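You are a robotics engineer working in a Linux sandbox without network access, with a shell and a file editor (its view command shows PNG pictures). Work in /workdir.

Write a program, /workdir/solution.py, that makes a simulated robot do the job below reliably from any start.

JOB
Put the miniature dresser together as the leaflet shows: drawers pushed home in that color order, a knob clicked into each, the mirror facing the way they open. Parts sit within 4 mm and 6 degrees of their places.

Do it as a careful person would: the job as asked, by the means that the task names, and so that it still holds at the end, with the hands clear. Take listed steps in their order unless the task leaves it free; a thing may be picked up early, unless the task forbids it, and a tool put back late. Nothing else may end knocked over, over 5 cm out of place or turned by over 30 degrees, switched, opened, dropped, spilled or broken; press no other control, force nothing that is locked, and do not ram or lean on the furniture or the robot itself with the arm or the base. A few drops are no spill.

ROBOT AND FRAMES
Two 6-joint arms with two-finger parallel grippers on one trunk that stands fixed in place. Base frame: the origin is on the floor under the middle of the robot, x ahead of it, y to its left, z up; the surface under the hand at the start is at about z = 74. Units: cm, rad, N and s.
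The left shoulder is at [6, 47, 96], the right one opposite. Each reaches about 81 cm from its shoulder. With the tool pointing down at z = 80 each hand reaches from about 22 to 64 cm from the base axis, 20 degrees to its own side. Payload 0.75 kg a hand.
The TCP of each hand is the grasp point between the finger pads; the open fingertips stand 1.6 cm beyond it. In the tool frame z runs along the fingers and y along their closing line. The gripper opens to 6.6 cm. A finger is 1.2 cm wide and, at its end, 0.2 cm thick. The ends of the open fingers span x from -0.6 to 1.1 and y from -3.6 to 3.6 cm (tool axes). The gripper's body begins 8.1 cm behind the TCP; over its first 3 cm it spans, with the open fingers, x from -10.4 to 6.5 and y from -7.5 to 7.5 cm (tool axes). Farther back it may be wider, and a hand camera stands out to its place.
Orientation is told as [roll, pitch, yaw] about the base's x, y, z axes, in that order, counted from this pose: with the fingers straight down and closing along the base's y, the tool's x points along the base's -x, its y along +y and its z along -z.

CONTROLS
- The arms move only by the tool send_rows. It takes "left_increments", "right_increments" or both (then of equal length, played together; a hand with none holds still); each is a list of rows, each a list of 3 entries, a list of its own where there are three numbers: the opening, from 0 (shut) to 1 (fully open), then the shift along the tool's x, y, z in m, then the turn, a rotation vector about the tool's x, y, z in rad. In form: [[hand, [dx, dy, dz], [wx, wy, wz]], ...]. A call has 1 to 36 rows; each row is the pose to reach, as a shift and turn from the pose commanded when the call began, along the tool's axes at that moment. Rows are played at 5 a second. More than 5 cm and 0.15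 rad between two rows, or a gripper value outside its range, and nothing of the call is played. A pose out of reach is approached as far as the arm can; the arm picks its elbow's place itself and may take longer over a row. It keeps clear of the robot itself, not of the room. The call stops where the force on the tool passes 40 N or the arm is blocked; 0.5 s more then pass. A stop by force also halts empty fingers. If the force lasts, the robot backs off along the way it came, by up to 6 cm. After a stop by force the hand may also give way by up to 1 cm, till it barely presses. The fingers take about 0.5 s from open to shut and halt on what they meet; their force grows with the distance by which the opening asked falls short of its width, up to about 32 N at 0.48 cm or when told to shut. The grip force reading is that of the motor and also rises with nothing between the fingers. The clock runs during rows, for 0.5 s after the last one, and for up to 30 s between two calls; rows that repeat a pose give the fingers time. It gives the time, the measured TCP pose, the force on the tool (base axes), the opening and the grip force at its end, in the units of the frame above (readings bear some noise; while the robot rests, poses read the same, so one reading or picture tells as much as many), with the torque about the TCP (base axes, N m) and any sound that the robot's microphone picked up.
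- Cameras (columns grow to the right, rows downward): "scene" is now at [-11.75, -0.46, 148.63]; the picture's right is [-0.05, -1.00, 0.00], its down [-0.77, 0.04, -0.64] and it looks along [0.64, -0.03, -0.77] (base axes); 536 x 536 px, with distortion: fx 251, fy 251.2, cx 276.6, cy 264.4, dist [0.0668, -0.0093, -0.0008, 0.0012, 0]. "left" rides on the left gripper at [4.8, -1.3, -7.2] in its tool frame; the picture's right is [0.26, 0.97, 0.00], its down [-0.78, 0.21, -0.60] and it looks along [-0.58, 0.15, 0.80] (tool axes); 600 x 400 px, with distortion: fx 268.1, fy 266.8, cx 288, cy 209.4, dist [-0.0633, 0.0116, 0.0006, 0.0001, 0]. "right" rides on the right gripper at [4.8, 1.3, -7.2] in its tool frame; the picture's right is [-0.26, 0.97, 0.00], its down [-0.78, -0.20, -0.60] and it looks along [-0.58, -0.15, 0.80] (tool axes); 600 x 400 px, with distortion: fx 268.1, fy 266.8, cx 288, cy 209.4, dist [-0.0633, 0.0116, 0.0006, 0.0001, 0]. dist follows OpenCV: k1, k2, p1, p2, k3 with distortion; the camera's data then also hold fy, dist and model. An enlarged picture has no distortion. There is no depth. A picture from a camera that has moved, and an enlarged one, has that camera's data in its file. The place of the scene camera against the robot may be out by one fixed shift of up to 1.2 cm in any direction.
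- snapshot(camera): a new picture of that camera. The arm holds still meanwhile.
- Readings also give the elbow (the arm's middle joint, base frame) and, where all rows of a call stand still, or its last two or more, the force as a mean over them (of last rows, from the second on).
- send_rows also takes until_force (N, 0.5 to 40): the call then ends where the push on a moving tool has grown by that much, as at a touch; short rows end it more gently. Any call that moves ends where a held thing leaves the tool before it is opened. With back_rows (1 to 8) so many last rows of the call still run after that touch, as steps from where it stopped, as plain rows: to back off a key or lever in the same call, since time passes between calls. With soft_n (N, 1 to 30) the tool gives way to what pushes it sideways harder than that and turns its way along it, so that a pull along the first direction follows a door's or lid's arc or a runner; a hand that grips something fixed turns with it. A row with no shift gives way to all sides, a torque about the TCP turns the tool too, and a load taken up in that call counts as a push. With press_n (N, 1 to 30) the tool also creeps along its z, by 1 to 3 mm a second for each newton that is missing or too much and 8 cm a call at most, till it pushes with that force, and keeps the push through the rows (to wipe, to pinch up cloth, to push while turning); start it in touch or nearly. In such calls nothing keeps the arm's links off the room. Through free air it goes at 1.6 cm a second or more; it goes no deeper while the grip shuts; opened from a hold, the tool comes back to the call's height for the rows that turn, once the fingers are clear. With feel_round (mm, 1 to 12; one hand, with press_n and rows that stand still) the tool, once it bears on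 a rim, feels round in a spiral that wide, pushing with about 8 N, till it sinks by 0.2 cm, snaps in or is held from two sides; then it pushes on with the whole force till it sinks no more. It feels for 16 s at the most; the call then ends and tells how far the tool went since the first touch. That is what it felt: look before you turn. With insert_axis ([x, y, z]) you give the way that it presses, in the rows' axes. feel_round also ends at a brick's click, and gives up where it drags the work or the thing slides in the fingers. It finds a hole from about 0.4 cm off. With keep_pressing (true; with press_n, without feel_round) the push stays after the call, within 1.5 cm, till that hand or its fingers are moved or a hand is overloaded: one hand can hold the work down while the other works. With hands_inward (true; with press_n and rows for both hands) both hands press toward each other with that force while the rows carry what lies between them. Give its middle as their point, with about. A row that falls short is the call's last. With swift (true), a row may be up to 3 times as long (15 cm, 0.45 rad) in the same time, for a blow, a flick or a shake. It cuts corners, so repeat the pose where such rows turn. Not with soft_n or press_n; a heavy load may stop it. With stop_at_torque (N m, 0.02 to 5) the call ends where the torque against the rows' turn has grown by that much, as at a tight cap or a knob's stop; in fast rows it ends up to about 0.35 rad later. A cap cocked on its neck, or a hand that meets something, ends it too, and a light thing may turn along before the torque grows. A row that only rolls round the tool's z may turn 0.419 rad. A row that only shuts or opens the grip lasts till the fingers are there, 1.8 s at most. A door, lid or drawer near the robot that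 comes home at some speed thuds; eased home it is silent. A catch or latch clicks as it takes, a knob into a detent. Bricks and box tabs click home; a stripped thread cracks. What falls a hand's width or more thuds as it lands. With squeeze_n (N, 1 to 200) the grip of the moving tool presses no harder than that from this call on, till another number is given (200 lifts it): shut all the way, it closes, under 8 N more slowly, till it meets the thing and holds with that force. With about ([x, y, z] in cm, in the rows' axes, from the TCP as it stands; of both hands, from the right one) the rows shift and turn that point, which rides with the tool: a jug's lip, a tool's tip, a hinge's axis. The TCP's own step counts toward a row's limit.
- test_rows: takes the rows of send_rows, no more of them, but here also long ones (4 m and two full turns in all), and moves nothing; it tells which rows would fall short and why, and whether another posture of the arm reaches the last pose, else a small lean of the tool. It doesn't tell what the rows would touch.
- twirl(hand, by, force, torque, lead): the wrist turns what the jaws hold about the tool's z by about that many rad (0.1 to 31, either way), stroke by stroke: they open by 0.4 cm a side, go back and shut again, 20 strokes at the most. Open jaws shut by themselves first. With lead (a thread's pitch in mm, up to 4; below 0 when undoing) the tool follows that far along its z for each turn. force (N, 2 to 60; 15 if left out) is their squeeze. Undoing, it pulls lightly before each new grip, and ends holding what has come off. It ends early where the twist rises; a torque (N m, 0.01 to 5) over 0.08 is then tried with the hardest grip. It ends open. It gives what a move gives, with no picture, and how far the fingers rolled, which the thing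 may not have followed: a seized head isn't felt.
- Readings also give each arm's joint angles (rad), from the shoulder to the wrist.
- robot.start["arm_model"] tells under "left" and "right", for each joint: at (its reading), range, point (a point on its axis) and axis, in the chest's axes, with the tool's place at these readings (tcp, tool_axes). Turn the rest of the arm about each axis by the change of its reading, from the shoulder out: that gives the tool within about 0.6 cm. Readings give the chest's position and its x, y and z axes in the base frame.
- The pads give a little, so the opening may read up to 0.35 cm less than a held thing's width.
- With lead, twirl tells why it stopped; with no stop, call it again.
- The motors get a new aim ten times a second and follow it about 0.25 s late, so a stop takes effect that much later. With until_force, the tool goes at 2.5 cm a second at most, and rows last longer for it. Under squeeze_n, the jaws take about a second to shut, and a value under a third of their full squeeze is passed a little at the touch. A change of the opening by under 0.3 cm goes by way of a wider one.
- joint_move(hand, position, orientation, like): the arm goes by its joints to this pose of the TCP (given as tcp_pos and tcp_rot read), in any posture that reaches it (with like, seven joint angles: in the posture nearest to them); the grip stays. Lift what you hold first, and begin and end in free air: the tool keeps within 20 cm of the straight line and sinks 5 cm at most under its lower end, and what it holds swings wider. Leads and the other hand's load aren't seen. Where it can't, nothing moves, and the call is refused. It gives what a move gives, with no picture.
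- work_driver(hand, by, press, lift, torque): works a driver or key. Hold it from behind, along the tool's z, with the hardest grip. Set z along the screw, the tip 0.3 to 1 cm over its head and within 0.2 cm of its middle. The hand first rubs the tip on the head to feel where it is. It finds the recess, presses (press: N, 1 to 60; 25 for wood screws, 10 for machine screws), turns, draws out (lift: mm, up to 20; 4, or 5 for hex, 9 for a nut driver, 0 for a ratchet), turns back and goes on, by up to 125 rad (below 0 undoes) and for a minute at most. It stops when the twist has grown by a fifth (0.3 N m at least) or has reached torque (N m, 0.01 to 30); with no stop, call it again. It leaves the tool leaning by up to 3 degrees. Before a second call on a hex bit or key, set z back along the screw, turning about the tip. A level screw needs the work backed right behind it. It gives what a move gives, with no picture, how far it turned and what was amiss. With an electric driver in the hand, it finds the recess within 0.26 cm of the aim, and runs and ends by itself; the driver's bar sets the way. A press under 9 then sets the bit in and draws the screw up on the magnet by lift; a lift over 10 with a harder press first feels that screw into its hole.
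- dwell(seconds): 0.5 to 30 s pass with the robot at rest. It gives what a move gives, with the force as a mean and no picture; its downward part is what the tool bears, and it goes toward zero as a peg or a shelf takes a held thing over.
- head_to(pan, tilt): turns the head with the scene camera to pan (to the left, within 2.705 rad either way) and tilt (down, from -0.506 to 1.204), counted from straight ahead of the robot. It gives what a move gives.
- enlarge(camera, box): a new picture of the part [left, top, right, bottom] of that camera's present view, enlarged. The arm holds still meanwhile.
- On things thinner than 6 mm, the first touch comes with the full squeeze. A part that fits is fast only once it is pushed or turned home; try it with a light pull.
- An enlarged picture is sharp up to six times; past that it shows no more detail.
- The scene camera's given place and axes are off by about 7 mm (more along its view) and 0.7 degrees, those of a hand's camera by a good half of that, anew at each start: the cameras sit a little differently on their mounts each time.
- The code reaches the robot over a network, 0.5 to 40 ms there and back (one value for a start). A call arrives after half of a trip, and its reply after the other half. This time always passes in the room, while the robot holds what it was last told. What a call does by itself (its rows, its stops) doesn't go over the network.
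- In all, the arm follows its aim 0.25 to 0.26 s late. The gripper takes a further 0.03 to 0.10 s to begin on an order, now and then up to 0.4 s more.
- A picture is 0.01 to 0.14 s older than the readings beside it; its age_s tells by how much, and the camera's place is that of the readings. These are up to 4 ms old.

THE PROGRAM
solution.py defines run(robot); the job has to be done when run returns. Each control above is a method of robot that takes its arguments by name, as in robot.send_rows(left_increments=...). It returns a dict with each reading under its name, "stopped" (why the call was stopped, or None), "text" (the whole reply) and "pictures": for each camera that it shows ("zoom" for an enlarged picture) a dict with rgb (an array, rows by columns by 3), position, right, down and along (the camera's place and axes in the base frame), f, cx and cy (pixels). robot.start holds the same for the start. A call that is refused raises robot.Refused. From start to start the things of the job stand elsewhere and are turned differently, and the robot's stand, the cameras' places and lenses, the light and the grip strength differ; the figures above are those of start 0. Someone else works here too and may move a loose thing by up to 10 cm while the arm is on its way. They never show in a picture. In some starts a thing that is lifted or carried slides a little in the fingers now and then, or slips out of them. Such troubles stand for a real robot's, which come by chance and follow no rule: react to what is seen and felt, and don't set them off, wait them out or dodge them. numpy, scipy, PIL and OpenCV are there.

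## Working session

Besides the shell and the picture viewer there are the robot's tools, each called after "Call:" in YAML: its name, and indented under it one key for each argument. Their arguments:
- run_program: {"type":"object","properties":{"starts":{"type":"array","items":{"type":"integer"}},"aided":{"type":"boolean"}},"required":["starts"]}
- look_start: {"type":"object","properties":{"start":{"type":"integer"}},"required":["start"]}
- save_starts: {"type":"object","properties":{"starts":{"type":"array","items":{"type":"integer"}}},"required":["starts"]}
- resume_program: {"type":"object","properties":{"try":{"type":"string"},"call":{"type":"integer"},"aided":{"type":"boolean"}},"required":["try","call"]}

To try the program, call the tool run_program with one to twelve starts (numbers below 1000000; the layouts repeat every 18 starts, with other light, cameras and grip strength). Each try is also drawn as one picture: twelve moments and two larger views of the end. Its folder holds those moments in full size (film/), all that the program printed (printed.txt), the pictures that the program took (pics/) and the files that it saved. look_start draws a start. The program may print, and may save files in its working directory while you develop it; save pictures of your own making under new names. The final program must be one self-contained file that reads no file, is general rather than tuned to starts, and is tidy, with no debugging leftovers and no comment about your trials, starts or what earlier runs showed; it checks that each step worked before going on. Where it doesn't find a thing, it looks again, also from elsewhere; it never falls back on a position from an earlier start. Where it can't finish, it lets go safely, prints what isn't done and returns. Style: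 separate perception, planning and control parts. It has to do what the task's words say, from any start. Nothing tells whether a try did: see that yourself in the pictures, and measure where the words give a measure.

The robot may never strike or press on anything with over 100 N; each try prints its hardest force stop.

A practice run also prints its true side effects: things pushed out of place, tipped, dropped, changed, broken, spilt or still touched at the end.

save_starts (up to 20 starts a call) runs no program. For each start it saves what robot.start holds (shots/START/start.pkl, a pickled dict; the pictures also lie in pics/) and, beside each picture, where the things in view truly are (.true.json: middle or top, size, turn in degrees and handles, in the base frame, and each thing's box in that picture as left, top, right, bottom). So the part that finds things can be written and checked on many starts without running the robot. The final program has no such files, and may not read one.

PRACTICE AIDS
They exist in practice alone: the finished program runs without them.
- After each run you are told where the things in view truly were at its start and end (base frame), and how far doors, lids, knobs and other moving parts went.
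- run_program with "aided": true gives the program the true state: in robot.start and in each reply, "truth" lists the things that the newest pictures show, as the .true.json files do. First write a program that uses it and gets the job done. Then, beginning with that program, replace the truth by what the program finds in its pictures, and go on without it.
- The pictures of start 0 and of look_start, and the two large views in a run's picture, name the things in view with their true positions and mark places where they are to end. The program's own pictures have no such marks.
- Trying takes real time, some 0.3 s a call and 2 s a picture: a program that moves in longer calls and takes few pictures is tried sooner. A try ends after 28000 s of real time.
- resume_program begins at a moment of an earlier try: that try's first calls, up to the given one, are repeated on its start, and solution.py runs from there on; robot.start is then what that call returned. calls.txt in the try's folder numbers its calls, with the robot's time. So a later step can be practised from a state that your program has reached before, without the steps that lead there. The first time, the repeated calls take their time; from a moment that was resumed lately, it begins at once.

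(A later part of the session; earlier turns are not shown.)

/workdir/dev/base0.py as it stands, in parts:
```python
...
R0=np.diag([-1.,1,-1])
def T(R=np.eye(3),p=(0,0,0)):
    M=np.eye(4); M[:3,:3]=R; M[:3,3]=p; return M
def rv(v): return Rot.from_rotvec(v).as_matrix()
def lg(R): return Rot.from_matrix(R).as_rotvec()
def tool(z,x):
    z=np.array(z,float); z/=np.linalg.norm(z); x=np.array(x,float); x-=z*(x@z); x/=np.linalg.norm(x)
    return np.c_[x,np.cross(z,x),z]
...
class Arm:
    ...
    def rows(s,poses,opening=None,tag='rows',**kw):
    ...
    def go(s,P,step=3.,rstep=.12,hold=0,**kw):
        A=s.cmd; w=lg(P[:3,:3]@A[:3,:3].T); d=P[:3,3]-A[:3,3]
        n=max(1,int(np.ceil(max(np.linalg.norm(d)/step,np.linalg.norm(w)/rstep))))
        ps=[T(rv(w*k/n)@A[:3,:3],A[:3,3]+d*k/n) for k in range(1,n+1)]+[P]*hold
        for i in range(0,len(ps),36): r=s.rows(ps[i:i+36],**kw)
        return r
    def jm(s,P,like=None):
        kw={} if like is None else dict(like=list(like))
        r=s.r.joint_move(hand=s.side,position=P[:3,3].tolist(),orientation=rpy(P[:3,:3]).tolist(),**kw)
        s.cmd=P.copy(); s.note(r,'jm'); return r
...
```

Call:
run_program:
  starts: [1]
  aided: true

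```text
start 1: the program ran to its end; ended at 147 s after 156 calls; force stops 0; side effects: none; picture: runs/003_start1/film.png
truly, at the start (base frame, cm): miniature dresser middle [49.8, -2.2, 85.7], turned -90.0 degrees; shelf board middle [40.0, -18.7, 78.6], turned -90.0 degrees; shelf board middle [46.0, -18.7, 78.6], turned -90.0 degrees; shelf board middle [52.0, -18.7, 78.6], turned -90.0 degrees; dresser top middle [49.4, -32.7, 75.2], turned -2.0 degrees; oval mirror middle [34.0, -18.7, 78.3], turned -90.0 degrees; blue drawer middle [40.3, 14.9, 78.4], turned -176.0 degrees; teal drawer middle [48.6, 23.1, 78.4], turned -8.0 degrees; green drawer middle [33.3, 26.4, 78.4], turned -172.0 degrees; cream drawer middle [53.3, 12.2, 78.4], turned -102.0 degrees; copper knob middle [27.9, -29.1, 75.4], turned 157.0 degrees; copper knob middle [36.3, -40.7, 75.4], turned -108.0 degrees; copper knob middle [36.4, -0.9, 75.4], turned -36.0 degrees; copper knob middle [29.0, -16.3, 75.4], turned 127.0 degrees; leaflet middle [64.1, 13.8, 99.5], turned -90.0 degrees; door key middle [36.3, 37.5, 77.5], turned -90.0 degrees
truly, at the end (base frame, cm): miniature dresser middle [49.8, -2.2, 85.7], turned -90.0 degrees; shelf board middle [40.0, -18.7, 78.6], turned -90.0 degrees; shelf board middle [46.0, -18.7, 78.6], turned -90.0 degrees; shelf board middle [52.0, -18.7, 78.6], turned -90.0 degrees; dresser top middle [49.4, -32.7, 75.2], turned -2.0 degrees; oval mirror middle [34.0, -18.7, 78.3], turned -90.0 degrees; blue drawer middle [40.3, 14.9, 78.4], turned -176.0 degrees; teal drawer middle [48.6, 23.1, 78.4], turned -8.0 degrees; green drawer middle [33.3, 26.4, 78.4], turned -172.0 degrees; cream drawer middle [53.3, 12.2, 78.4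], turned -102.0 degrees; copper knob middle [27.9, -29.1, 75.4], turned 157.0 degrees; copper knob middle [36.4, -0.9, 75.4], turned -36.0 degrees; copper knob middle [29.0, -16.3, 75.4], turned 127.0 degrees; door key middle [36.3, 37.5, 77.5], turned -90.0 degrees; thumb nut middle [33.0, 44.0, 74.8], turned 90.0 degrees; spacer sleeve middle [39.5, 44.0, 75.1], turned -90.0 degrees
t: 6.2
left_tcp_pos: [28.11, 34.9, 107.92]
left_tcp_rot: [-0.01, 0.005, 0.002]
left_ft_force: [4.9, -4.3, 1.9]
left_moment: [0.0, -0.1, 0.14]
left_gripper_width: 6.6
left_grip_force: 0.1
left_joint angles: [0.492, -0.353, 0.0, 1.866, 0.012, 1.627, 0.492]
left_elbow: [1.81, 49.2, 126.2]
right_tcp_pos: [24.18, -4.18, 99.49]
right_tcp_rot: [-1.562, 0.003, 1.564]
right_ft_force: [0.1, 1.3, 3.3]
right_moment: [0.05, 0.01, -0.17]
right_gripper_width: 6.6
right_grip_force: 0.0
right_joint angles: [1.613, 0.522, 0.0, 1.751, -1.531, 1.604, 0.698]
right_elbow: [5.2, -26.89, 119.0]
chest position: [-0.01, 0.01, 95.99]
chest axes: [[1.0, 0.0, 0.0], [0.0, 1.0, 0.0], [0.0, 0.0, 1.0]]
head pan, tilt: [-0.091, 0.937]
t: 8.1
left_tcp_pos: [28.08, 34.92, 107.92]
left_tcp_rot: [-0.01, 0.005, 0.002]
left_ft_force: [4.5, -4.4, 1.4]
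left_mean force: [4.69, -4.29, 2.19]
left_moment: [0.02, -0.11, 0.14]
left_gripper_width: 6.6
left_grip_force: 0.1
left_joint angles: [0.492, -0.353, 0.0, 1.868, 0.012, 1.628, 0.492]
left_elbow: [1.81, 49.2, 126.2]
right_tcp_pos: [34.79, -4.42, 89.1]
right_tcp_rot: [-1.56, 0.024, 1.571]
right_ft_force: [-2.6, -7.7, 5.4]
right_mean force: [-2.43, -7.87, 4.42]
right_moment: [-0.08, -0.02, -0.19]
right_gripper_width: 6.6
right_grip_force: 0.1
right_joint angles: [1.367, 0.778, 0.0, 1.71, -1.726, 1.44, 0.904]
right_elbow: [11.1, -22.19, 113.2]
right joints allow a turn about the tool's z of: [2.094, -3.84]
chest position: [-0.01, 0.01, 95.99]
chest axes: [[1.0, 0.0, 0.0], [0.0, 1.0, 0.0], [0.0, 0.0, 1.0]]
head pan, tilt: [-0.091, 0.937]
time 8.740921258926392
time 14.686313152313232
time 170.46595931053162
```

```bash
cd /workdir; ls runs runs/*3_start1 runs/*3_start1/pics
```

```text
runs:
002_start1
003_start1

runs/003_start1:
calls.txt
film
film.png
log.pkl
pics
printed.txt
solution.py

runs/003_start1/pics:
000_left.json
000_left.png
000_right.json
000_right.png
000_scene.json
000_scene.png
007_scene.json
007_scene.png
008_right.json
008_right.png
009_zoom.json
009_zoom.png
010_zoom.json
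010_zoom.png
011_zoom.json
011_zoom.png
012_zoom.json
012_zoom.png
```

```bash
cd /workdir; cat > dev/mont.py <<'EOF'
import sys,cv2,numpy as np,glob
# usage: mont.py out cols scale files...
out,cols,sc=sys.argv[1],int(sys.argv[2]),float(sys.argv[3])
ims=[]
for f in sys.argv[4:]:
    im=cv2.imread(f); im=cv2.resize(im,None,fx=sc,fy=sc,interpolation=cv2.INTER_CUBIC if sc>1 else cv2.INTER_AREA)
    cv2.putText(im,f.split('/')[-1][:-4],(3,14),0,0.5,(0,255,255),1); ims.append(im)
H=max(i.shape[0] for i in ims); W=max(i.shape[1] for i in ims)
ims=[cv2.copyMakeBorder(i,0,H-i.shape[0],0,W-i.shape[1],0) for i in ims]
while len(ims)%cols: ims.append(np.zeros((H,W,3),np.uint8))
cv2.imwrite(out,np.vstack([np.hstack(ims[i:i+cols]) for i in range(0,len(ims),cols)]))
EOF
P=runs/003_start1/pics; python3 dev/mont.py v/a.png 3 1 $P/007*.png $P/008*.png $P/009*.png $P/01*.png
cat > dev/kin0.py <<'EOF'
import numpy as np,pickle
from scipy.spatial.transform import Rotation as Rot
exec(open('/workdir/dev/base0.py').read())
def mk(st,side):
    m=st['arm_model'][side]; idx=[0,1,3,4,5,6]
    at=np.array(m['at'])[idx]; pt=np.array(m['point'])[idx]; ax=np.array(m['axis'])[idx]; ax/=np.linalg.norm(ax,axis=1)[:,None]
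    C=T(np.array(st['chest axes']).T,st['chest position'])
    M=T(Rot.from_matrix(np.array(m['tool_axes']).T).as_matrix(),m['tcp'])
    def fk(q):
        A=C.copy(); J=[]
        for i in range(6):
            J.append((A[:3,:3]@ax[i],A[:3,:3]@pt[i]+A[:3,3]))
            R=rv(ax[i]*(q[i]-at[i])); A=A@T(R,pt[i]-R@pt[i])
        A=A@M
        return A,np.array([np.r_[np.cross(a,A[:3,3]-p),a] for a,p in J]).T
    def ik(P,q):
        q=np.array(q,float)
        for _ in range(20):
            A,J=fk(q); e=np.r_[P[:3,3]-A[:3,3],lg(P[:3,:3]@A[:3,:3].T)]
            q+=np.linalg.solve(J,e)
        return q
    return fk,ik
EOF
python3 - <<'EOF'
exec(open('/workdir/dev/kin0.py').read())
st=pickle.load(open('/workdir/shots/1/start.pkl','rb')); fk,ik=mk(st,'right')
log=pickle.load(open('/workdir/runs/003_start1/log.pkl','rb'))
for i,l in enumerate(log):
    if l['side']!='right' or l['tag'] in('rot1','rot2','step1') : continue
    P=T(Rot.from_euler('xyz',l['right_tcp_rot']).as_matrix()@R0,l['right_tcp_pos'])
    q=np.array(l['right_joint angles'])[[0,1,3,4,5,6]]
    qc=ik(l['cmd'],q); qr=ik(P,q); A,J=fk(q)
    J[:3]/=100
    tau=-J.T@np.r_[l['right_ft_force'],l['right_moment']]
    print(l['tag'],l['cmd'][:3,3].round(2),P[:3,3],'dq',((qc-qr)*1000).round(0),'tau',tau.round(2), 'rot',(lg(P[:3,:3]@l['cmd'][:3,:3].T)*1000).round(0))
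EOF
```

```text
rows [ 25. -20. 110.] [ 25.26 -19.89 109.98] dq [ 5. -7.  7. -1.  2.  8.] tau [0.2  0.57 2.79 0.11 1.64 0.15] rot [2. 0. 3.]
jm [ 24.  -4. 100.] [24.18 -4.18 99.49] dq [ 4. -6. -4. -9.  4. -7.] tau [-0.02  1.39  1.03  0.55 -0.35 -0.05] rot [-3.  9. -7.]
rows [35. -4. 90.] [34.79 -4.42 89.1 ] dq [ -3.  -9. -17.  -6.   3.  -0.] tau [ 1.3   1.94 -0.81 -0.71 -1.91  0.08] rot [-24.  11.   0.]
rows [20. -3. 88.] [27.8  -3.6  88.53] dq [177.  38. -53. 137. 115.   5.] tau [ 0.2   1.84  0.72  0.64 -0.55  0.11] rot [-16.   9.   1.]
step0 [20.15 -3.   88.  ] [27.81 -3.61 88.5 ] dq [174.  37. -52. 134. 113.   6.] tau [ 0.24  1.32  0.33  0.22 -0.6   0.07] rot [-18.   9.   1.]
step0 [20.3 -3.  88. ] [27.81 -3.62 88.48] dq [171.  36. -52. 132. 111.   6.] tau [-0.61  1.27  0.64  0.36 -0.44  0.12] rot [-18.   9.   1.]
step0 [20.45 -3.   88.  ] [27.92 -3.62 88.45] dq [170.  35. -50. 131. 110.   6.] tau [-0.14  1.36  0.51  0.3  -0.66  0.1 ] rot [-18.   9.   1.]
step0 [20.6 -3.  88. ] [28.09 -3.65 88.46] dq [170.  35. -51. 132. 110.   6.] tau [-0.15  1.12  0.09 -0.   -0.78  0.1 ] rot [-18.   9.   1.]
step0 [20.75 -3.   88.  ] [28.19 -3.63 88.46] dq [169.  34. -49. 131. 110.   7.] tau [-0.48  0.74  0.67  0.4  -0.17  0.07] rot [-18.   9.   1.]
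step0 [20.9 -3.  88. ] [28.4  -3.68 88.44] dq [171.  34. -48. 131. 110.   7.] tau [-0.11  1.43  0.48  0.22 -0.75  0.1 ] rot [-19.   9.   0.]
step0 [21.05 -3.   88.  ] [28.46 -3.68 88.43] dq [169.  33. -47. 130. 108.   7.] tau [ 0.24  1.16 -0.07 -0.11 -0.95  0.08] rot [-19.   9.   0.]
step0 [21.2 -3.  88. ] [28.67 -3.67 88.43] dq [170.  32. -45. 131. 109.   8.] tau [ 0.49  1.16  0.15 -0.05 -0.83  0.02] rot [-19.   9.   0.]
step0 [21.05 -3.   88.  ] [28.68 -3.67 88.42] dq [174.  33. -46. 134. 111.   8.] tau [ 0.74  0.83 -0.36 -0.22 -0.8   0.04] rot [-19.   9.   0.]
step0 [20.9 -3.  88. ] [28.68 -3.71 88.4 ] dq [177.  32. -47. 135. 112.   7.] tau [ 0.8   0.93 -0.11  0.06 -0.51  0.06] rot [-19.   9.  -2.]
step0 [20.75 -3.   88.  ] [28.65 -3.77 88.4 ] dq [180.  33. -49. 135. 113.   6.] tau [ 0.36  0.95  0.33  0.32 -0.24  0.05] rot [-19.   9.  -4.]
step0 [20.6 -3.  88. ] [28.57 -3.79 88.39] dq [181.  34. -51. 137. 114.   5.] tau [ 0.55  1.37  0.47  0.42 -0.38  0.07] rot [-19.   9.  -4.]
step0 [20.45 -3.   88.  ] [28.39 -3.76 88.41] dq [181.  34. -51. 136. 113.   6.] tau [ 0.55  0.73 -0.04  0.1  -0.34  0.04] rot [-19.   9.  -4.]
step0 [20.3 -3.  88. ] [28.32 -3.78 88.37] dq [182.  34. -53. 137. 115.   4.] tau [ 0.7   0.88 -0.04  0.05 -0.44  0.04] rot [-19.   9.  -4.]
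step0 [20.15 -3.   88.  ] [28.13 -3.73 88.36] dq [181.  33. -51. 136. 114.   5.] tau [ 0.67  1.46  0.32  0.34 -0.6   0.09] rot [-19.   9.  -4.]
step0 [20. -3. 88.] [27.93 -3.74 88.37] dq [180.  34. -53. 135. 113.   4.] tau [-0.56  0.35  0.54  0.52  0.31  0.12] rot [-19.   9.  -4.]
step0 [19.85 -3.   88.  ] [27.93 -3.74 88.36] dq [183.  35. -54. 138. 115.   4.] tau [ 0.13  0.76  0.4   0.39 -0.03  0.13] rot [-19.   9.  -4.]
step0 [19.7 -3.  88. ] [27.92 -3.75 88.35] dq [187.  36. -58. 142. 119.   2.] tau [0.16 0.66 0.45 0.45 0.03 0.13] rot [-19.   9.  -2.]
step0 [19.55 -3.   88.  ] [27.91 -3.76 88.34] dq [190.  36. -59. 145. 120.   3.] tau [0.01 0.58 0.38 0.41 0.06 0.11] rot [-21.   9.  -2.]
step0 [19.4 -3.  88. ] [27.91 -3.76 88.34] dq [193.  36. -60. 147. 123.   2.] tau [ 0.08  0.86  0.52  0.46 -0.07  0.1 ] rot [-21.   9.  -2.]
step0 [19.25 -3.   88.  ] [27.9  -3.76 88.33] dq [196.  37. -61. 150. 125.   2.] tau [-0.1   0.62  0.38  0.38 -0.01  0.1 ] rot [-21.   9.  -2.]
step0 [19.1 -3.  88. ] [27.9  -3.77 88.32] dq [199.  37. -63. 152. 127.   1.] tau [0.16 0.14 0.1  0.2  0.1  0.12] rot [-21.   9.  -2.]
step0 [18.95 -3.   88.  ] [27.89 -3.77 88.32] dq [203.  38. -64. 155. 129.   0.] tau [ 0.38  0.57  0.27  0.31 -0.04  0.12] rot [-21.   9.  -2.]
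step0 [18.8 -3.  88. ] [27.88 -3.78 88.33] dq [206.  38. -66. 157. 131.  -0.] tau [0.25 0.44 0.29 0.32 0.01 0.1 ] rot [-21.   9.  -2.]
step0 [18.95 -3.   88.  ] [27.88 -3.78 88.33] dq [202.  38. -64. 154. 128.   0.] tau [ 0.59  0.31 -0.19 -0.1  -0.3   0.02] rot [-21.   9.  -2.]
step0 [19.1 -3.  88. ] [27.88 -3.77 88.33] dq [199.  37. -63. 152. 126.   1.] tau [ 0.27  0.78 -0.1  -0.14 -0.72  0.04] rot [-21.   9.  -2.]
step0 [19.25 -3.   88.  ] [27.92 -3.7  88.31] dq [197.  36. -62. 153. 127.   1.] tau [-0.1   0.53 -0.01 -0.09 -0.49  0.06] rot [-21.   9.   2.]
step0 [19.4 -3.  88. ] [28.13 -3.72 88.29] dq [198.  36. -61. 155. 128.   0.] tau [ 0.12  0.83 -0.16 -0.2  -0.81  0.06] rot [-21.   9.   2.]
step0 [19.55 -3.   88.  ] [28.2  -3.73 88.31] dq [196.  36. -61. 153. 127.   1.] tau [ 0.35  0.43 -0.2  -0.25 -0.56  0.02] rot [-21.   9.   2.]
step0 [19.7 -3.  88. ] [28.39 -3.73 88.29] dq [197.  34. -57. 152. 126.   4.] tau [-0.17  0.85 -0.02 -0.12 -0.65  0.04] rot [-23.   9.   0.]
step0 [19.85 -3.   88.  ] [28.54 -3.77 88.28] dq [198.  34. -57. 153. 126.   4.] tau [ 0.1   0.63 -0.13 -0.19 -0.64  0.04] rot [-23.   9.   0.]
step0 [20. -3. 88.] [28.63 -3.75 88.29] dq [196.  34. -57. 153. 126.   4.] tau [ 0.03  0.64 -0.03 -0.1  -0.58  0.07] rot [-23.   9.   2.]
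step2 [20.   -3.   88.15] [28.81 -3.96 88.27] dq [201.  33. -63. 155. 128.  -4.] tau [ 0.92  0.31 -0.96 -0.68 -0.88 -0.1 ] rot [-23.   9.   0.]
step2 [20.  -3.  88.3] [28.81 -3.95 88.28] dq [201.  29. -61. 155. 128.  -4.] tau [ 0.89 -0.04 -0.83 -0.54 -0.57 -0.09] rot [-25.   9.   0.]
step2 [20.   -3.   88.45] [28.82 -3.94 88.29] dq [201.  25. -60. 155. 129.  -3.] tau [ 0.43 -0.94 -0.67 -0.47  0.14 -0.11] rot [-28.   9.   0.]
step2 [20.  -3.  88.6] [28.82 -3.93 88.3 ] dq [201.  21. -58. 155. 129.  -3.] tau [ 0.24 -1.46 -0.9  -0.55  0.28 -0.07] rot [-30.   9.   0.]
step2 [20.   -3.   88.75] [28.82 -3.93 88.32] dq [201.  18. -57. 155. 129.  -3.] tau [-0.51 -2.18 -0.6  -0.41  0.93 -0.13] rot [-33.   9.   0.]
step2 [20.  -3.  88.9] [28.82 -3.9  88.35] dq [201.  14. -55. 154. 129.  -2.] tau [-0.59 -2.74 -0.53 -0.31  1.37 -0.11] rot [-35.   9.   0.]
step2 [20.   -3.   89.05] [28.85 -3.88 88.5 ] dq [202.  14. -54. 154. 130.  -1.] tau [-0.87 -2.41 -0.26 -0.16  1.31 -0.09] rot [-35.   9.   0.]
step2 [20.  -3.  89.2] [28.84 -3.85 88.6 ] dq [201.  12. -52. 154. 130.  -1.] tau [-0.83 -2.9  -0.58 -0.36  1.44 -0.09] rot [-35.   9.   0.]
step2 [20.   -3.   89.05] [28.85 -3.85 88.62] dq [202.  16. -53. 154. 130.   2.] tau [-0.98 -1.8   0.22  0.24  1.24  0.01] rot [-35.   9.   0.]
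step2 [20.  -3.  88.9] [28.85 -3.85 88.63] dq [202.  20. -54. 154. 130.   5.] tau [-1.11 -1.62  0.15  0.21  1.1   0.  ] rot [-35.   9.   0.]
step2 [20.   -3.   88.75] [28.85 -3.85 88.63] dq [202.  24. -56. 155. 130.   7.] tau [-0.39 -0.91 -0.07  0.06  0.5   0.11] rot [-35.   9.   0.]
step2 [20.  -3.  88.6] [28.85 -3.84 88.64] dq [201.  28. -57. 155. 130.   8.] tau [ 0.57 -0.12 -0.95 -0.53 -0.63  0.09] rot [-33.   9.   0.]
step2 [20.   -3.   88.45] [28.85 -3.84 88.64] dq [201.  32. -58. 155. 129.   6.] tau [ 0.55  0.09 -0.62 -0.36 -0.52  0.11] rot [-28.   9.   0.]
step2 [20.  -3.  88.3] [28.85 -3.83 88.64] dq [201.  36. -59. 155. 129.   7.] tau [ 0.7   0.48 -0.74 -0.42 -0.84  0.16] rot [-26.   9.   0.]
step2 [20.   -3.   88.15] [28.85 -3.84 88.56] dq [201.  38. -60. 156. 129.   6.] tau [ 0.87  1.15 -0.83 -0.5  -1.31  0.1 ] rot [-24.   9.   0.]
step2 [20. -3. 88.] [28.85 -3.87 88.44] dq [202.  39. -61. 156. 128.   9.] tau [ 1.67  1.75 -1.11 -0.69 -1.92  0.1 ] rot [-28.   9.   0.]
step2 [20.   -3.   87.85] [28.86 -3.83 88.17] dq [202.  35. -59. 156. 128.   8.] tau [ 1.61  1.39 -1.16 -0.69 -1.7   0.13] rot [-28.   9.   0.]
step2 [20.  -3.  87.7] [28.85 -3.85 88.11] dq [202.  38. -60. 157. 127.   5.] tau [ 1.33  1.21 -0.85 -0.5  -1.35  0.13] rot [-24.   9.   0.]
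step2 [20.   -3.   87.55] [28.84 -3.88 88.01] dq [201.  40. -62. 157. 127.   5.] tau [ 0.99  1.91 -0.41 -0.26 -1.5   0.11] rot [-24.   9.   0.]
step2 [20.  -3.  87.4] [28.85 -3.92 87.76] dq [202.  38. -64. 157. 127.   4.] tau [ 1.72  1.53 -1.21 -0.78 -1.82  0.08] rot [-26.   9.   0.]
step2 [20.   -3.   87.25] [28.87 -3.92 87.59] dq [202.  37. -63. 158. 126.   5.] tau [ 1.77  1.42 -1.34 -0.88 -1.83  0.11] rot [-28.   9.   0.]
step2 [20.  -3.  87.1] [28.85 -3.92 87.43] dq [202.  38. -64. 157. 127.   6.] tau [ 1.52  0.95 -1.51 -0.94 -1.62  0.12] rot [-28.  11.   0.]
step2 [20.   -3.   86.95] [28.85 -3.92 87.34] dq [202.  40. -64. 157. 127.   7.] tau [ 1.15  1.38 -1.26 -0.81 -1.71  0.13] rot [-28.  11.   0.]
step2 [20.  -3.  86.8] [28.85 -3.9  87.31] dq [202.  42. -65. 157. 127.   6.] tau [ 1.75  1.84 -1.13 -0.75 -1.91  0.12] rot [-25.  11.   0.]
step2 [20.   -3.   86.95] [28.86 -3.89 87.31] dq [202.  37. -62. 159. 125.   3.] tau [ 1.78  1.39 -1.13 -0.78 -1.67  0.06] rot [-25.   9.   0.]
step2 [20.  -3.  87.1] [28.86 -3.88 87.31] dq [202.  33. -60. 158. 126.   1.] tau [-0.08  0.35 -0.14 -0.12 -0.3   0.03] rot [-25.   9.   0.]
step2 [20.   -3.   87.25] [28.86 -3.88 87.32] dq [202.  29. -59. 158. 126.  -1.] tau [-0.2  -0.19 -0.27 -0.19 -0.02  0.02] rot [-25.   9.   0.]
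step2 [20.  -3.  87.4] [28.86 -3.88 87.32] dq [202.  25. -58. 158. 126.  -4.] tau [-0.6  -0.69  0.4   0.27  0.8  -0.08] rot [-25.   9.   0.]
step2 [20.   -3.   87.55] [28.86 -3.88 87.33] dq [202.  22. -56. 158. 127.  -5.] tau [ 0.3  -0.8  -0.48 -0.4   0.17 -0.14] rot [-26.   9.   0.]
step2 [20.  -3.  87.7] [28.87 -3.87 87.34] dq [202.  18. -55. 158. 127.  -5.] tau [ 0.02 -1.22 -0.48 -0.38  0.43 -0.13] rot [-28.   9.   0.]
step2 [20.   -3.   87.85] [28.87 -3.87 87.35] dq [202.  14. -53. 157. 127.  -6.] tau [-1.41 -2.62  0.35  0.2   1.92 -0.11] rot [-30.   9.   0.]
step2 [20. -3. 88.] [28.87 -3.87 87.48] dq [202.  14. -53. 157. 128.  -6.] tau [-1.69 -2.5   0.83  0.55  2.18 -0.12] rot [-30.   9.   0.]
rot0 [20. -3. 88.] [28.88 -3.87 87.5 ] dq [202.  13. -51. 156. 127.   7.] tau [-1.07 -2.08  0.42  0.43  1.68  0.13] rot [-41.   9.  -2.]
rot0 [20. -3. 88.] [28.88 -3.87 87.51] dq [202.  14. -52. 156. 127.   8.] tau [-1.42 -2.43  0.39  0.39  1.86  0.13] rot [-42.   9.  -2.]
rot0 [20. -3. 88.] [28.88 -3.88 87.52] dq [202.  14. -52. 156. 127.   6.] tau [-1.24 -2.69  0.04  0.16  1.86  0.11] rot [-40.   9.  -2.]
rot0 [20. -3. 88.] [28.87 -3.87 87.53] dq [202.  14. -52. 156. 127.   7.] tau [-0.91 -2.47  0.18  0.31  1.89  0.13] rot [-41.   9.  -1.]
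rot0 [20. -3. 88.] [28.87 -3.87 87.54] dq [202.  15. -52. 156. 127.  -5.] tau [-1.05 -2.36  0.18  0.17  1.76 -0.1 ] rot [-29.   9.  -2.]
rot0 [20. -3. 88.] [28.87 -3.87 87.55] dq [202.  15. -52. 156. 127.  -4.] tau [-0.34 -1.85 -0.61 -0.44  0.81 -0.12] rot [-30.   9.  -2.]
rot0 [20. -3. 88.] [28.87 -3.87 87.57] dq [202.  15. -52. 155. 127.  -6.] tau [-0.23 -1.51 -0.76 -0.54  0.54 -0.13] rot [-27.   9.  -2.]
rot0 [20. -3. 88.] [28.87 -3.87 87.58] dq [202.  16. -52. 155. 127.  -9.] tau [-0.66 -1.7   0.19  0.03  1.28 -0.16] rot [-24.   9.  -2.]
rot0 [20. -3. 88.] [28.87 -3.89 87.6 ] dq [202.  16. -53. 155. 127.  -6.] tau [-0.65 -1.91  0.27  0.2   1.58 -0.15] rot [-27.   9.  -2.]
rot0 [20. -3. 88.] [28.87 -3.89 87.61] dq [202.  17. -53. 155. 127. -11.] tau [-0.52 -2.12  0.2   0.14  1.64 -0.1 ] rot [-22.   9.  -2.]
rot0 [20. -3. 88.] [28.87 -3.89 87.62] dq [202.  17. -53. 155. 126.  -8.] tau [-0.97 -1.56  0.24  0.2   1.34 -0.12] rot [-25.   9.  -2.]
rot0 [20. -3. 88.] [28.87 -3.89 87.63] dq [202.  17. -53. 155. 126.   1.] tau [ 0.09 -1.77 -0.7  -0.46  0.8  -0.11] rot [-33.   9.  -2.]
rot0 [20. -3. 88.] [28.87 -3.88 87.65] dq [202.  17. -53. 155. 126.  12.] tau [ 0.07 -1.55 -0.35 -0.09  0.9   0.13] rot [-44.   9.  -2.]
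rot0 [20. -3. 88.] [28.88 -3.86 87.65] dq [202.  17. -52. 155. 127.   9.] tau [-1.1  -1.71  0.29  0.38  1.42  0.13] rot [-40.   9.  -2.]
rot0 [20. -3. 88.] [28.88 -3.87 87.66] dq [202.  18. -53. 155. 127.  10.] tau [-1.01 -1.76  0.34  0.44  1.53  0.12] rot [-41.   9.  -2.]
rot0 [20. -3. 88.] [28.88 -3.87 87.67] dq [202.  18. -53. 155. 127.   7.] tau [-0.84 -1.49  0.11  0.17  1.09  0.11] rot [-38.   9.  -2.]
```

View /workdir/v/a.png

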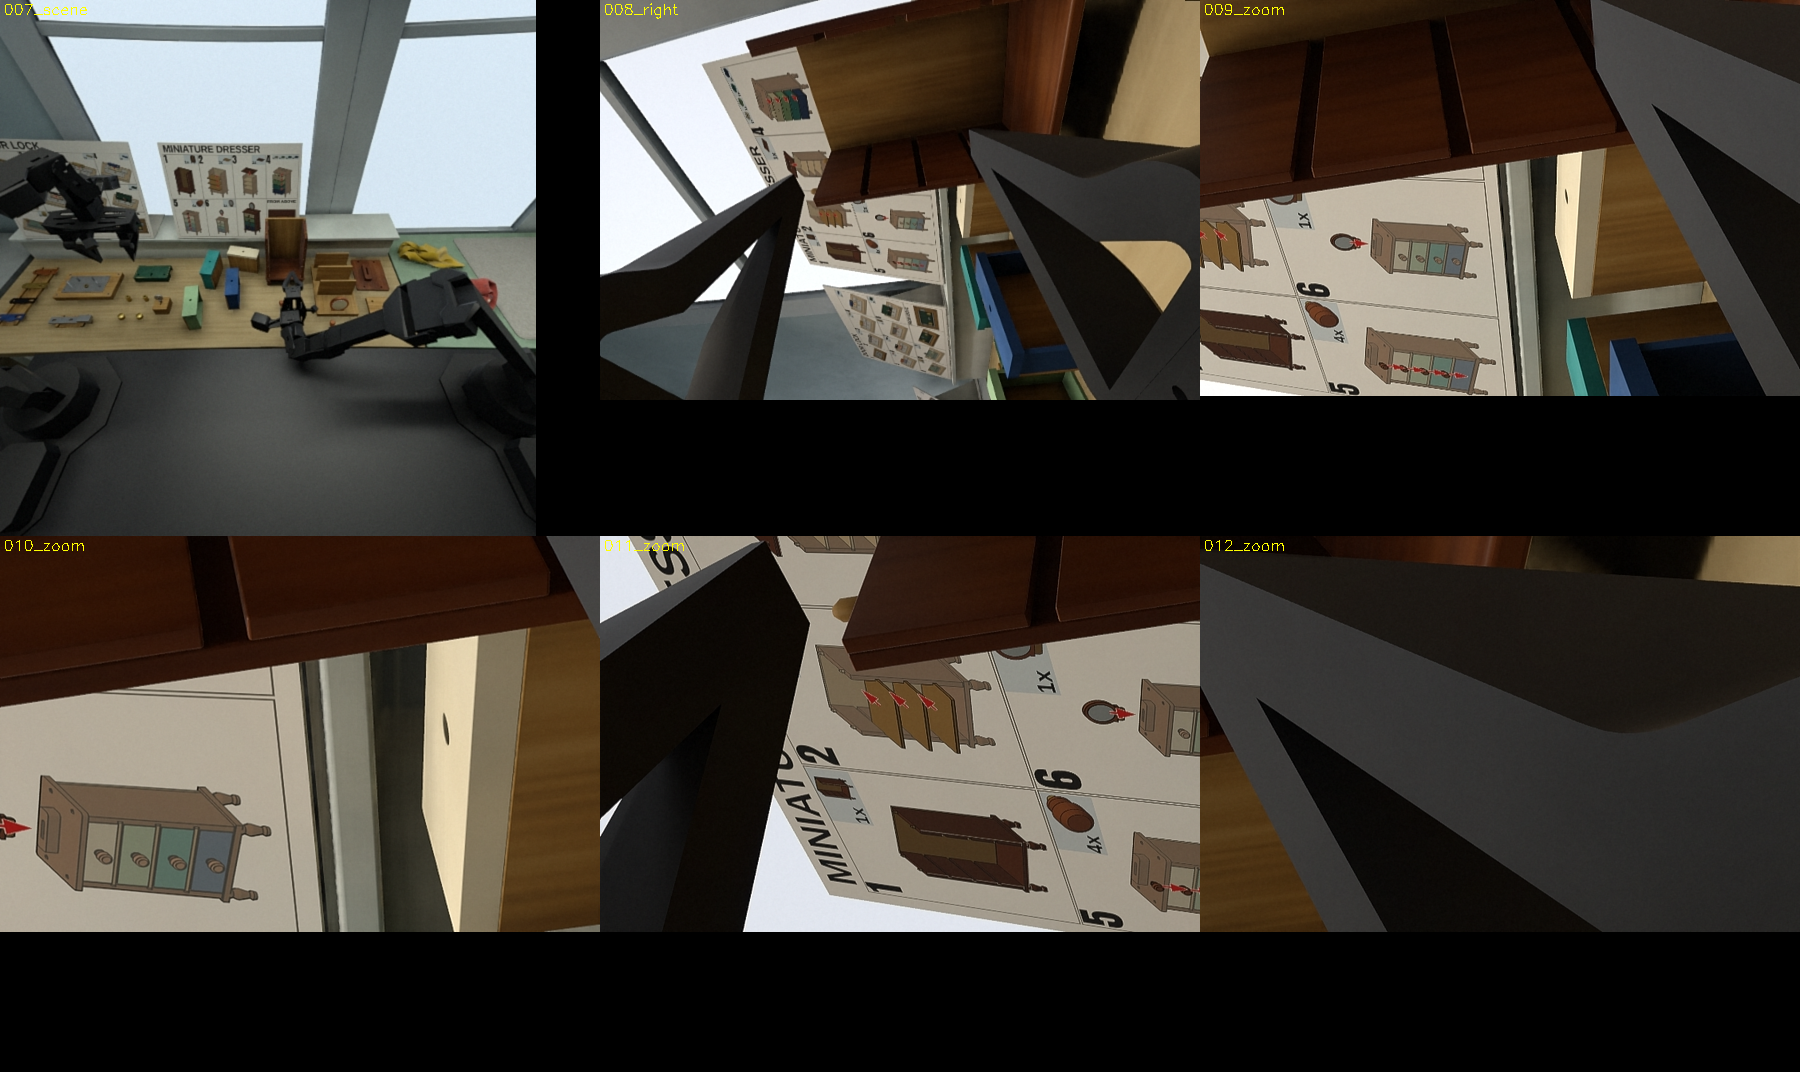

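```bash
cd /workdir; python3 - <<'EOF'
import pickle
log=pickle.load(open('/workdir/runs/003_start1/log.pkl','rb'))
for i in (4,5,20):
    print(log[i]['text']); print(log[i]['stopped'], [k for k in log[i] if 'right' not in k and 'left' not in k]);print()
import collections
print(collections.Counter(tuple(x for x in l['text'].split('\n') if not x.startswith(('left','right_','t:','chest','head'))) for l in log).most_common(8))
EOF
python3 dev/mont.py v/a.png 3 1 runs/003_start1/film/0[2-7]*.png
```

```text
t: 10.8
left_tcp_pos: [28.07, 34.94, 107.91]
left_tcp_rot: [-0.009, 0.005, 0.002]
left_ft_force: [4.7, -3.0, 1.6]
left_moment: [-0.01, -0.12, 0.12]
left_gripper_width: 6.6
left_grip_force: 0.1
left_joint angles: [0.49, -0.353, 0.0, 1.868, 0.012, 1.628, 0.492]
left_elbow: [1.82, 49.31, 126.21]
right_tcp_pos: [27.8, -3.6, 88.53]
right_tcp_rot: [-1.562, 0.016, 1.572]
right_ft_force: [0.9, 0.0, 4.4]
right_moment: [-0.11, 0.06, 0.19]
right_gripper_width: 6.6
right_grip_force: 0.2
right_joint angles: [1.529, 0.792, 0.0, 1.71, -1.6, 1.538, 0.916]
right_elbow: [7.1, -21.5, 112.8]
right hand out of reach, approached as far as the arm can: row 4 (row 4: the arm would meet the robot's body; short by 2.8 cm and 0.0 rad)
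right joints allow a turn about the tool's z of: [2.094, -0.175]
chest position: [-0.01, 0.01, 95.99]
chest axes: [[1.0, 0.0, 0.0], [0.0, 1.0, 0.0], [0.0, 0.0, 1.0]]
head pan, tilt: [0.0, 0.85]
None ['tag', 'side', 'cmd', 'stopped', 'text', 't', 'chest position', 'chest axes', 'head pan, tilt']

t: 11.8
left_tcp_pos: [28.06, 34.95, 107.91]
left_tcp_rot: [-0.009, 0.007, 0.002]
left_ft_force: [4.1, -4.1, 1.2]
left_moment: [0.01, -0.08, 0.11]
left_gripper_width: 6.6
left_grip_force: 0.0
left_joint angles: [0.49, -0.353, 0.0, 1.868, 0.012, 1.628, 0.492]
left_elbow: [1.82, 49.31, 126.21]
right_tcp_pos: [27.81, -3.61, 88.5]
right_tcp_rot: [-1.562, 0.018, 1.572]
right_ft_force: [0.1, -0.9, 3.3]
right_moment: [-0.07, 0.05, 0.0]
right_gripper_width: 6.6
right_grip_force: 0.1
right_joint angles: [1.529, 0.794, 0.0, 1.71, -1.6, 1.538, 0.916]
right_elbow: [7.1, -21.5, 112.8]
right joints allow a turn about the tool's z of: [2.094, -0.175]
chest position: [-0.01, 0.01, 95.99]
chest axes: [[1.0, 0.0, 0.0], [0.0, 1.0, 0.0], [0.0, 0.0, 1.0]]
head pan, tilt: [0.0, 0.85]
None ['tag', 'side', 'cmd', 'stopped', 'text', 't', 'chest position', 'chest axes', 'head pan, tilt']

t: 25.9
left_tcp_pos: [28.01, 35.0, 107.9]
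left_tcp_rot: [-0.01, 0.007, 0.002]
left_ft_force: [3.0, -1.9, 1.9]
left_moment: [0.04, -0.02, 0.05]
left_gripper_width: 6.6
left_grip_force: 0.1
left_joint angles: [0.49, -0.356, 0.0, 1.871, 0.012, 1.628, 0.49]
left_elbow: [1.7, 49.31, 126.21]
right_tcp_pos: [27.93, -3.74, 88.37]
right_tcp_rot: [-1.562, 0.019, 1.567]
right_ft_force: [0.2, 2.2, 0.7]
right_moment: [-0.12, 0.08, 0.16]
right_gripper_width: 6.6
right_grip_force: 0.1
right_joint angles: [1.525, 0.796, 0.0, 1.712, -1.599, 1.539, 0.916]
right_elbow: [7.2, -21.4, 112.7]
right joints allow a turn about the tool's z of: [2.094, -0.175]
chest position: [-0.01, 0.01, 95.99]
chest axes: [[1.0, 0.0, 0.0], [0.0, 1.0, 0.0], [0.0, 0.0, 1.0]]
head pan, tilt: [0.0, 0.85]
None ['tag', 'side', 'cmd', 'stopped', 'text', 't', 'chest position', 'chest axes', 'head pan, tilt']

[(("right joints allow a turn about the tool's z of: [2.094, -0.175]",), 118), (("right joints allow a turn about the tool's z of: [2.094, -0.349]",), 16), (("right joints allow a turn about the tool's z of: [2.094, 0.0]",), 8), ((), 2), (("right joints allow a turn about the tool's z of: [2.094, -4.014]",), 1), (("right joints allow a turn about the tool's z of: [2.094, -3.84]",), 1), (("right hand out of reach, approached as far as the arm can: row 4 (row 4: the arm would meet the robot's body; short by 2.8 cm and 0.0 rad)", "right joints allow a turn about the tool's z of: [2.094, -0.175]"), 1), (("right joints allow a turn about the tool's z of: [1.92, -0.349]",), 1)]
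```

View /workdir/v/a.png

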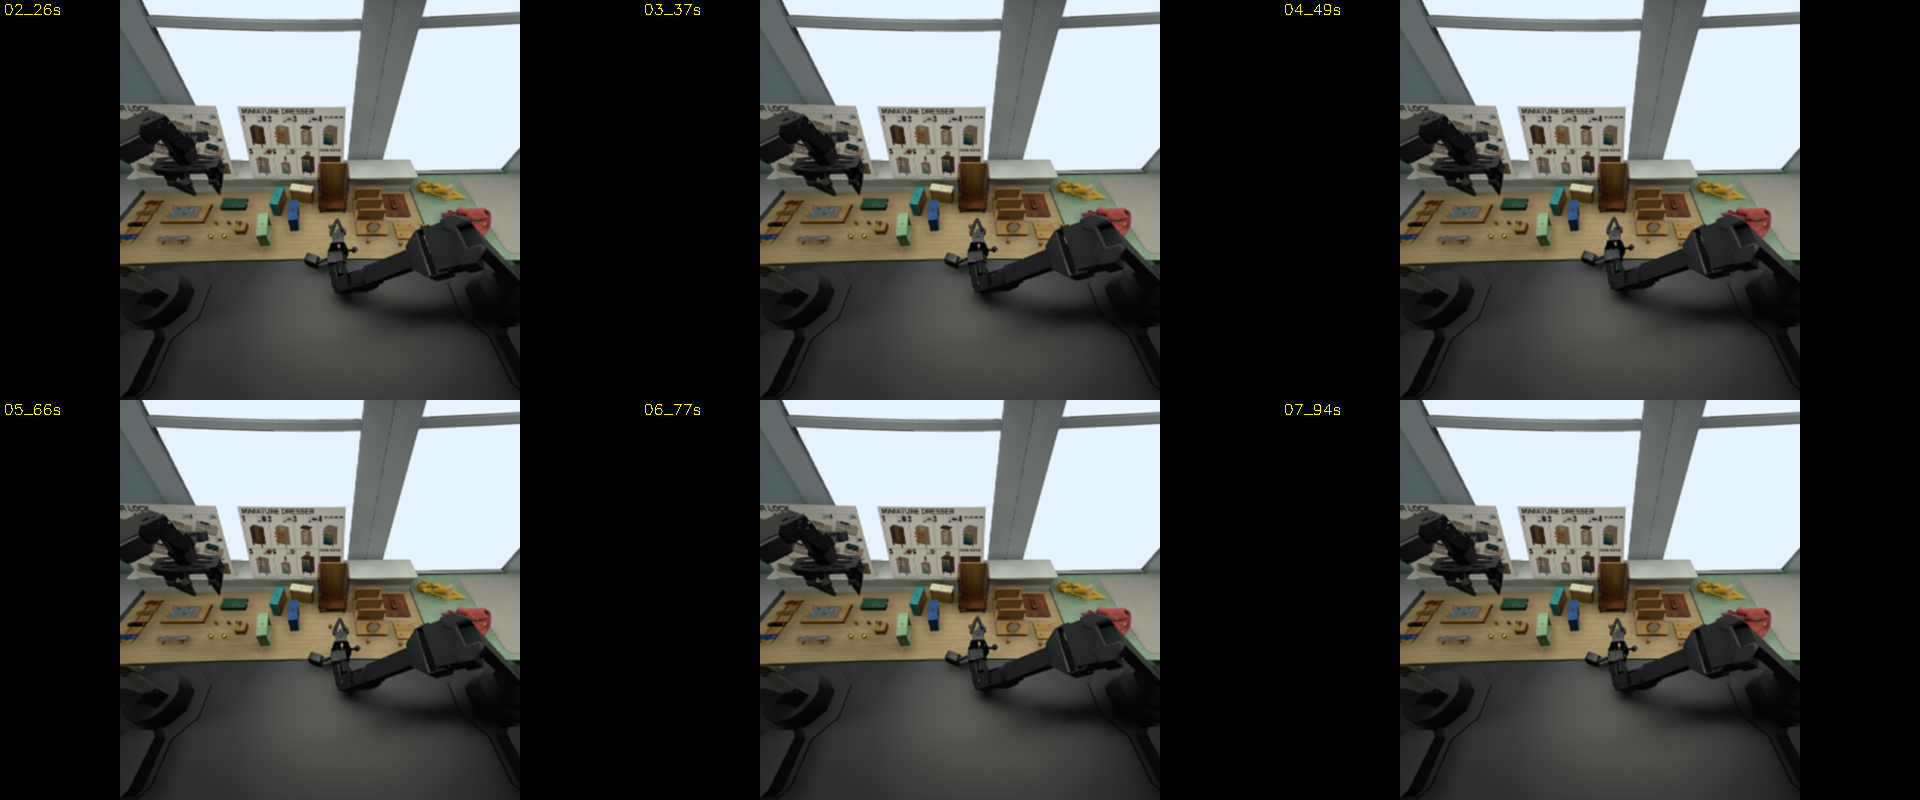

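```bash
cd /workdir/dev; cat > e2.py <<'EOF'
import re
def test(A,poses):
    inv=np.linalg.inv(A.cmd); rows=[]
    for P in poses:
        D=inv@P; rows.append([1.0,(D[:3,3]/100).tolist(),lg(D[:3,:3]).tolist()])
    return A.r.test_rows(**{A.side+'_increments':rows})
def run(robot):
    t0=time.time()
    log=[]; R=Arm(robot,'right',log); L=Arm(robot,'left',log)
    L.go(T(R0,[28,40,108]))
    R.go(T(R0,[25,-20,110]))
    H=tool([1,0,0],[0,-1,0])
    r=R.jm(T(H,[32,-10,100]))
    first=True
    for yaw in (0,20,40):
      for roll in (0,180):
        for z in (79,82,87,92,97):
          out=[]
          for y in (8,0,-8,-16,-24):
            Hh=rv([0,0,np.radians(yaw)])@H@rv([0,0,np.radians(roll)*0.999])
            xs=list(range(36,8,-2))
            r=test(R,[T(Hh,[32,-10,100])]+[T(Hh,[x,y,z]) for x in xs])
            if first: print(r); first=False
            m=re.findall(r'row (\d+)[^;]*?(body|limit|reach|itself|range)',r['text'])
            out.append(r['text'][:0]+str([(xs[int(a)-2],b) for a,b in m][:2]))
            log.append(dict(yaw=yaw,roll=roll,z=z,y=y,text=r['text']))
          print(yaw,roll,z,out)
    print('time',time.time()-t0)
    pickle.dump(log,open('log.pkl','wb'))
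EOF
cat base0.py e2.py > ../solution.py
```

```text
(no output)
```

Call:
run_program:
  starts: [1]
  aided: true

```text
start 1: the program ran to its end; ended at 12 s after 153 calls; force stops 0; side effects: none; picture: runs/004_start1/film.png
truly, at the start (base frame, cm): miniature dresser middle [49.8, -2.2, 85.7], turned -90.0 degrees; shelf board middle [40.0, -18.7, 78.6], turned -90.0 degrees; shelf board middle [46.0, -18.7, 78.6], turned -90.0 degrees; shelf board middle [52.0, -18.7, 78.6], turned -90.0 degrees; dresser top middle [49.4, -32.7, 75.2], turned -2.0 degrees; oval mirror middle [34.0, -18.7, 78.3], turned -90.0 degrees; blue drawer middle [40.3, 14.9, 78.4], turned -176.0 degrees; teal drawer middle [48.6, 23.1, 78.4], turned -8.0 degrees; green drawer middle [33.3, 26.4, 78.4], turned -172.0 degrees; cream drawer middle [53.3, 12.2, 78.4], turned -102.0 degrees; copper knob middle [27.9, -29.1, 75.4], turned 157.0 degrees; copper knob middle [36.3, -40.7, 75.4], turned -108.0 degrees; copper knob middle [36.4, -0.9, 75.4], turned -36.0 degrees; copper knob middle [29.0, -16.3, 75.4], turned 127.0 degrees; leaflet middle [64.1, 13.8, 99.5], turned -90.0 degrees; door key middle [36.3, 37.5, 77.5], turned -90.0 degrees
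truly, at the end (base frame, cm): miniature dresser middle [49.8, -2.2, 85.7], turned -90.0 degrees; shelf board middle [40.0, -18.7, 78.6], turned -90.0 degrees; shelf board middle [46.0, -18.7, 78.6], turned -90.0 degrees; shelf board middle [52.0, -18.7, 78.6], turned -90.0 degrees; dresser top middle [49.4, -32.7, 75.2], turned -2.0 degrees; oval mirror middle [34.0, -18.7, 78.3], turned -90.0 degrees; blue drawer middle [40.3, 14.9, 78.4], turned -176.0 degrees; teal drawer middle [48.6, 23.1, 78.4], turned -8.0 degrees; green drawer middle [33.3, 26.4, 78.4], turned -172.0 degrees; cream drawer middle [53.3, 12.2, 78.4], turned -102.0 degrees; copper knob middle [36.4, -0.9, 75.4], turned -36.0 degrees; copper knob middle [29.0, -16.3, 75.4], turned 127.0 degrees; door key middle [36.3, 37.5, 77.5], turned -90.0 degrees; thumb nut middle [33.0, 44.0, 74.8], turned 90.0 degrees; thumb nut middle [33.0, 49.5, 74.8], turned 90.0 degrees; spacer sleeve middle [39.5, 44.0, 75.1], turned -90.0 degrees
29.1, 75.4], 'size': [1.7, 1.7, 2.8], 'yaw': 157.0, 'tilt': 0, 'foot_top_z': [74.0, 76.7]}, {'name': 'copper knob', 'centre': [36.3, -40.7, 75.4], 'size': [1.7, 1.7, 2.8], 'yaw': -108.0, 'tilt': 0, 'foot_top_z': [74.0, 76.7]}, {'name': 'copper knob', 'centre': [36.4, -0.9, 75.4], 'size': [1.7, 1.7, 2.8], 'yaw': -36.0, 'tilt': 0, 'foot_top_z': [74.0, 76.7]}, {'name': 'copper knob', 'centre': [29.0, -16.3, 75.4], 'size': [1.7, 1.7, 2.8], 'yaw': 127.0, 'tilt': 0, 'foot_top_z': [74.0, 76.7]}, {'name': 'door key', 'centre': [36.3, 37.5, 77.5], 'size': [2.6, 1.5, 6.7], 'yaw': -90.0, 'tilt': 0, 'foot_top_z': [74.2, 80.9]}, {'name': 'thumb nut', 'centre': [33.0, 44.0, 74.8], 'size': [1.9, 1.9, 1.6], 'yaw': 90.0, 'tilt': 0, 'foot_top_z': [74.0, 75.6]}], 'pictures': {}}
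0 0 79 ["[(36, 'body')]", "[(36, 'body')]", "[(36, 'body')]", "[(36, 'body')]", "[(36, 'body')]"]
0 0 82 ["[(36, 'body')]", "[(36, 'body')]", "[(36, 'body')]", "[(36, 'body')]", "[(36, 'body')]"]
0 0 87 ["[(36, 'body')]", "[(34, 'body')]", "[(34, 'body')]", "[(34, 'body')]", "[(34, 'body')]"]
0 0 92 ['[]', '[]', '[]', '[]', '[]']
0 0 97 ['[]', '[]', '[]', '[]', '[]']
0 180 79 ['[]', '[]', '[]', '[]', '[]']
0 180 82 ['[]', '[]', '[]', '[]', '[]']
0 180 87 ['[]', '[]', '[]', '[]', '[]']
0 180 92 ['[]', '[]', '[]', '[]', '[]']
0 180 97 ['[]', '[]', '[]', '[]', '[]']
20 0 79 ["[(36, 'body')]", "[(36, 'body')]", "[(36, 'body')]", "[(36, 'body')]", "[(36, 'body')]"]
20 0 82 ["[(36, 'body')]", "[(36, 'body')]", "[(36, 'body')]", "[(36, 'body')]", "[(36, 'body')]"]
20 0 87 ["[(34, 'body')]", "[(32, 'body')]", "[(32, 'body')]", "[(32, 'body')]", "[(32, 'body')]"]
20 0 92 ['[]', '[]', '[]', '[]', '[]']
20 0 97 ['[]', '[]', '[]', '[]', '[]']
20 180 79 ['[]', '[]', '[]', '[]', '[]']
20 180 82 ['[]', '[]', '[]', '[]', '[]']
20 180 87 ['[]', '[]', '[]', '[]', '[]']
20 180 92 ['[]', '[]', '[]', '[]', '[]']
20 180 97 ['[]', '[]', '[]', '[]', '[]']
40 0 79 ["[(36, 'body')]", "[(36, 'body')]", "[(36, 'body')]", "[(36, 'body')]", "[(36, 'body')]"]
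40 0 82 ["[(36, 'body')]", "[(36, 'body')]", "[(36, 'body')]", "[(36, 'body')]", '[]']
40 0 87 ["[(30, 'body')]", "[(30, 'body')]", "[(30, 'body')]", "[(30, 'body')]", '[]']
40 0 92 ['[]', '[]', '[]', '[]', '[]']
40 0 97 ['[]', '[]', '[]', '[]', '[]']
40 180 79 ['[]', '[]', '[]', '[]', '[]']
40 180 82 ['[]', '[]', '[]', '[]', '[]']
40 180 87 ['[]', '[]', '[]', '[]', '[]']
40 180 92 ['[]', '[]', '[]', '[]', '[]']
40 180 97 ['[]', '[]', '[]', '[]', '[]']
time 78.00090527534485
```

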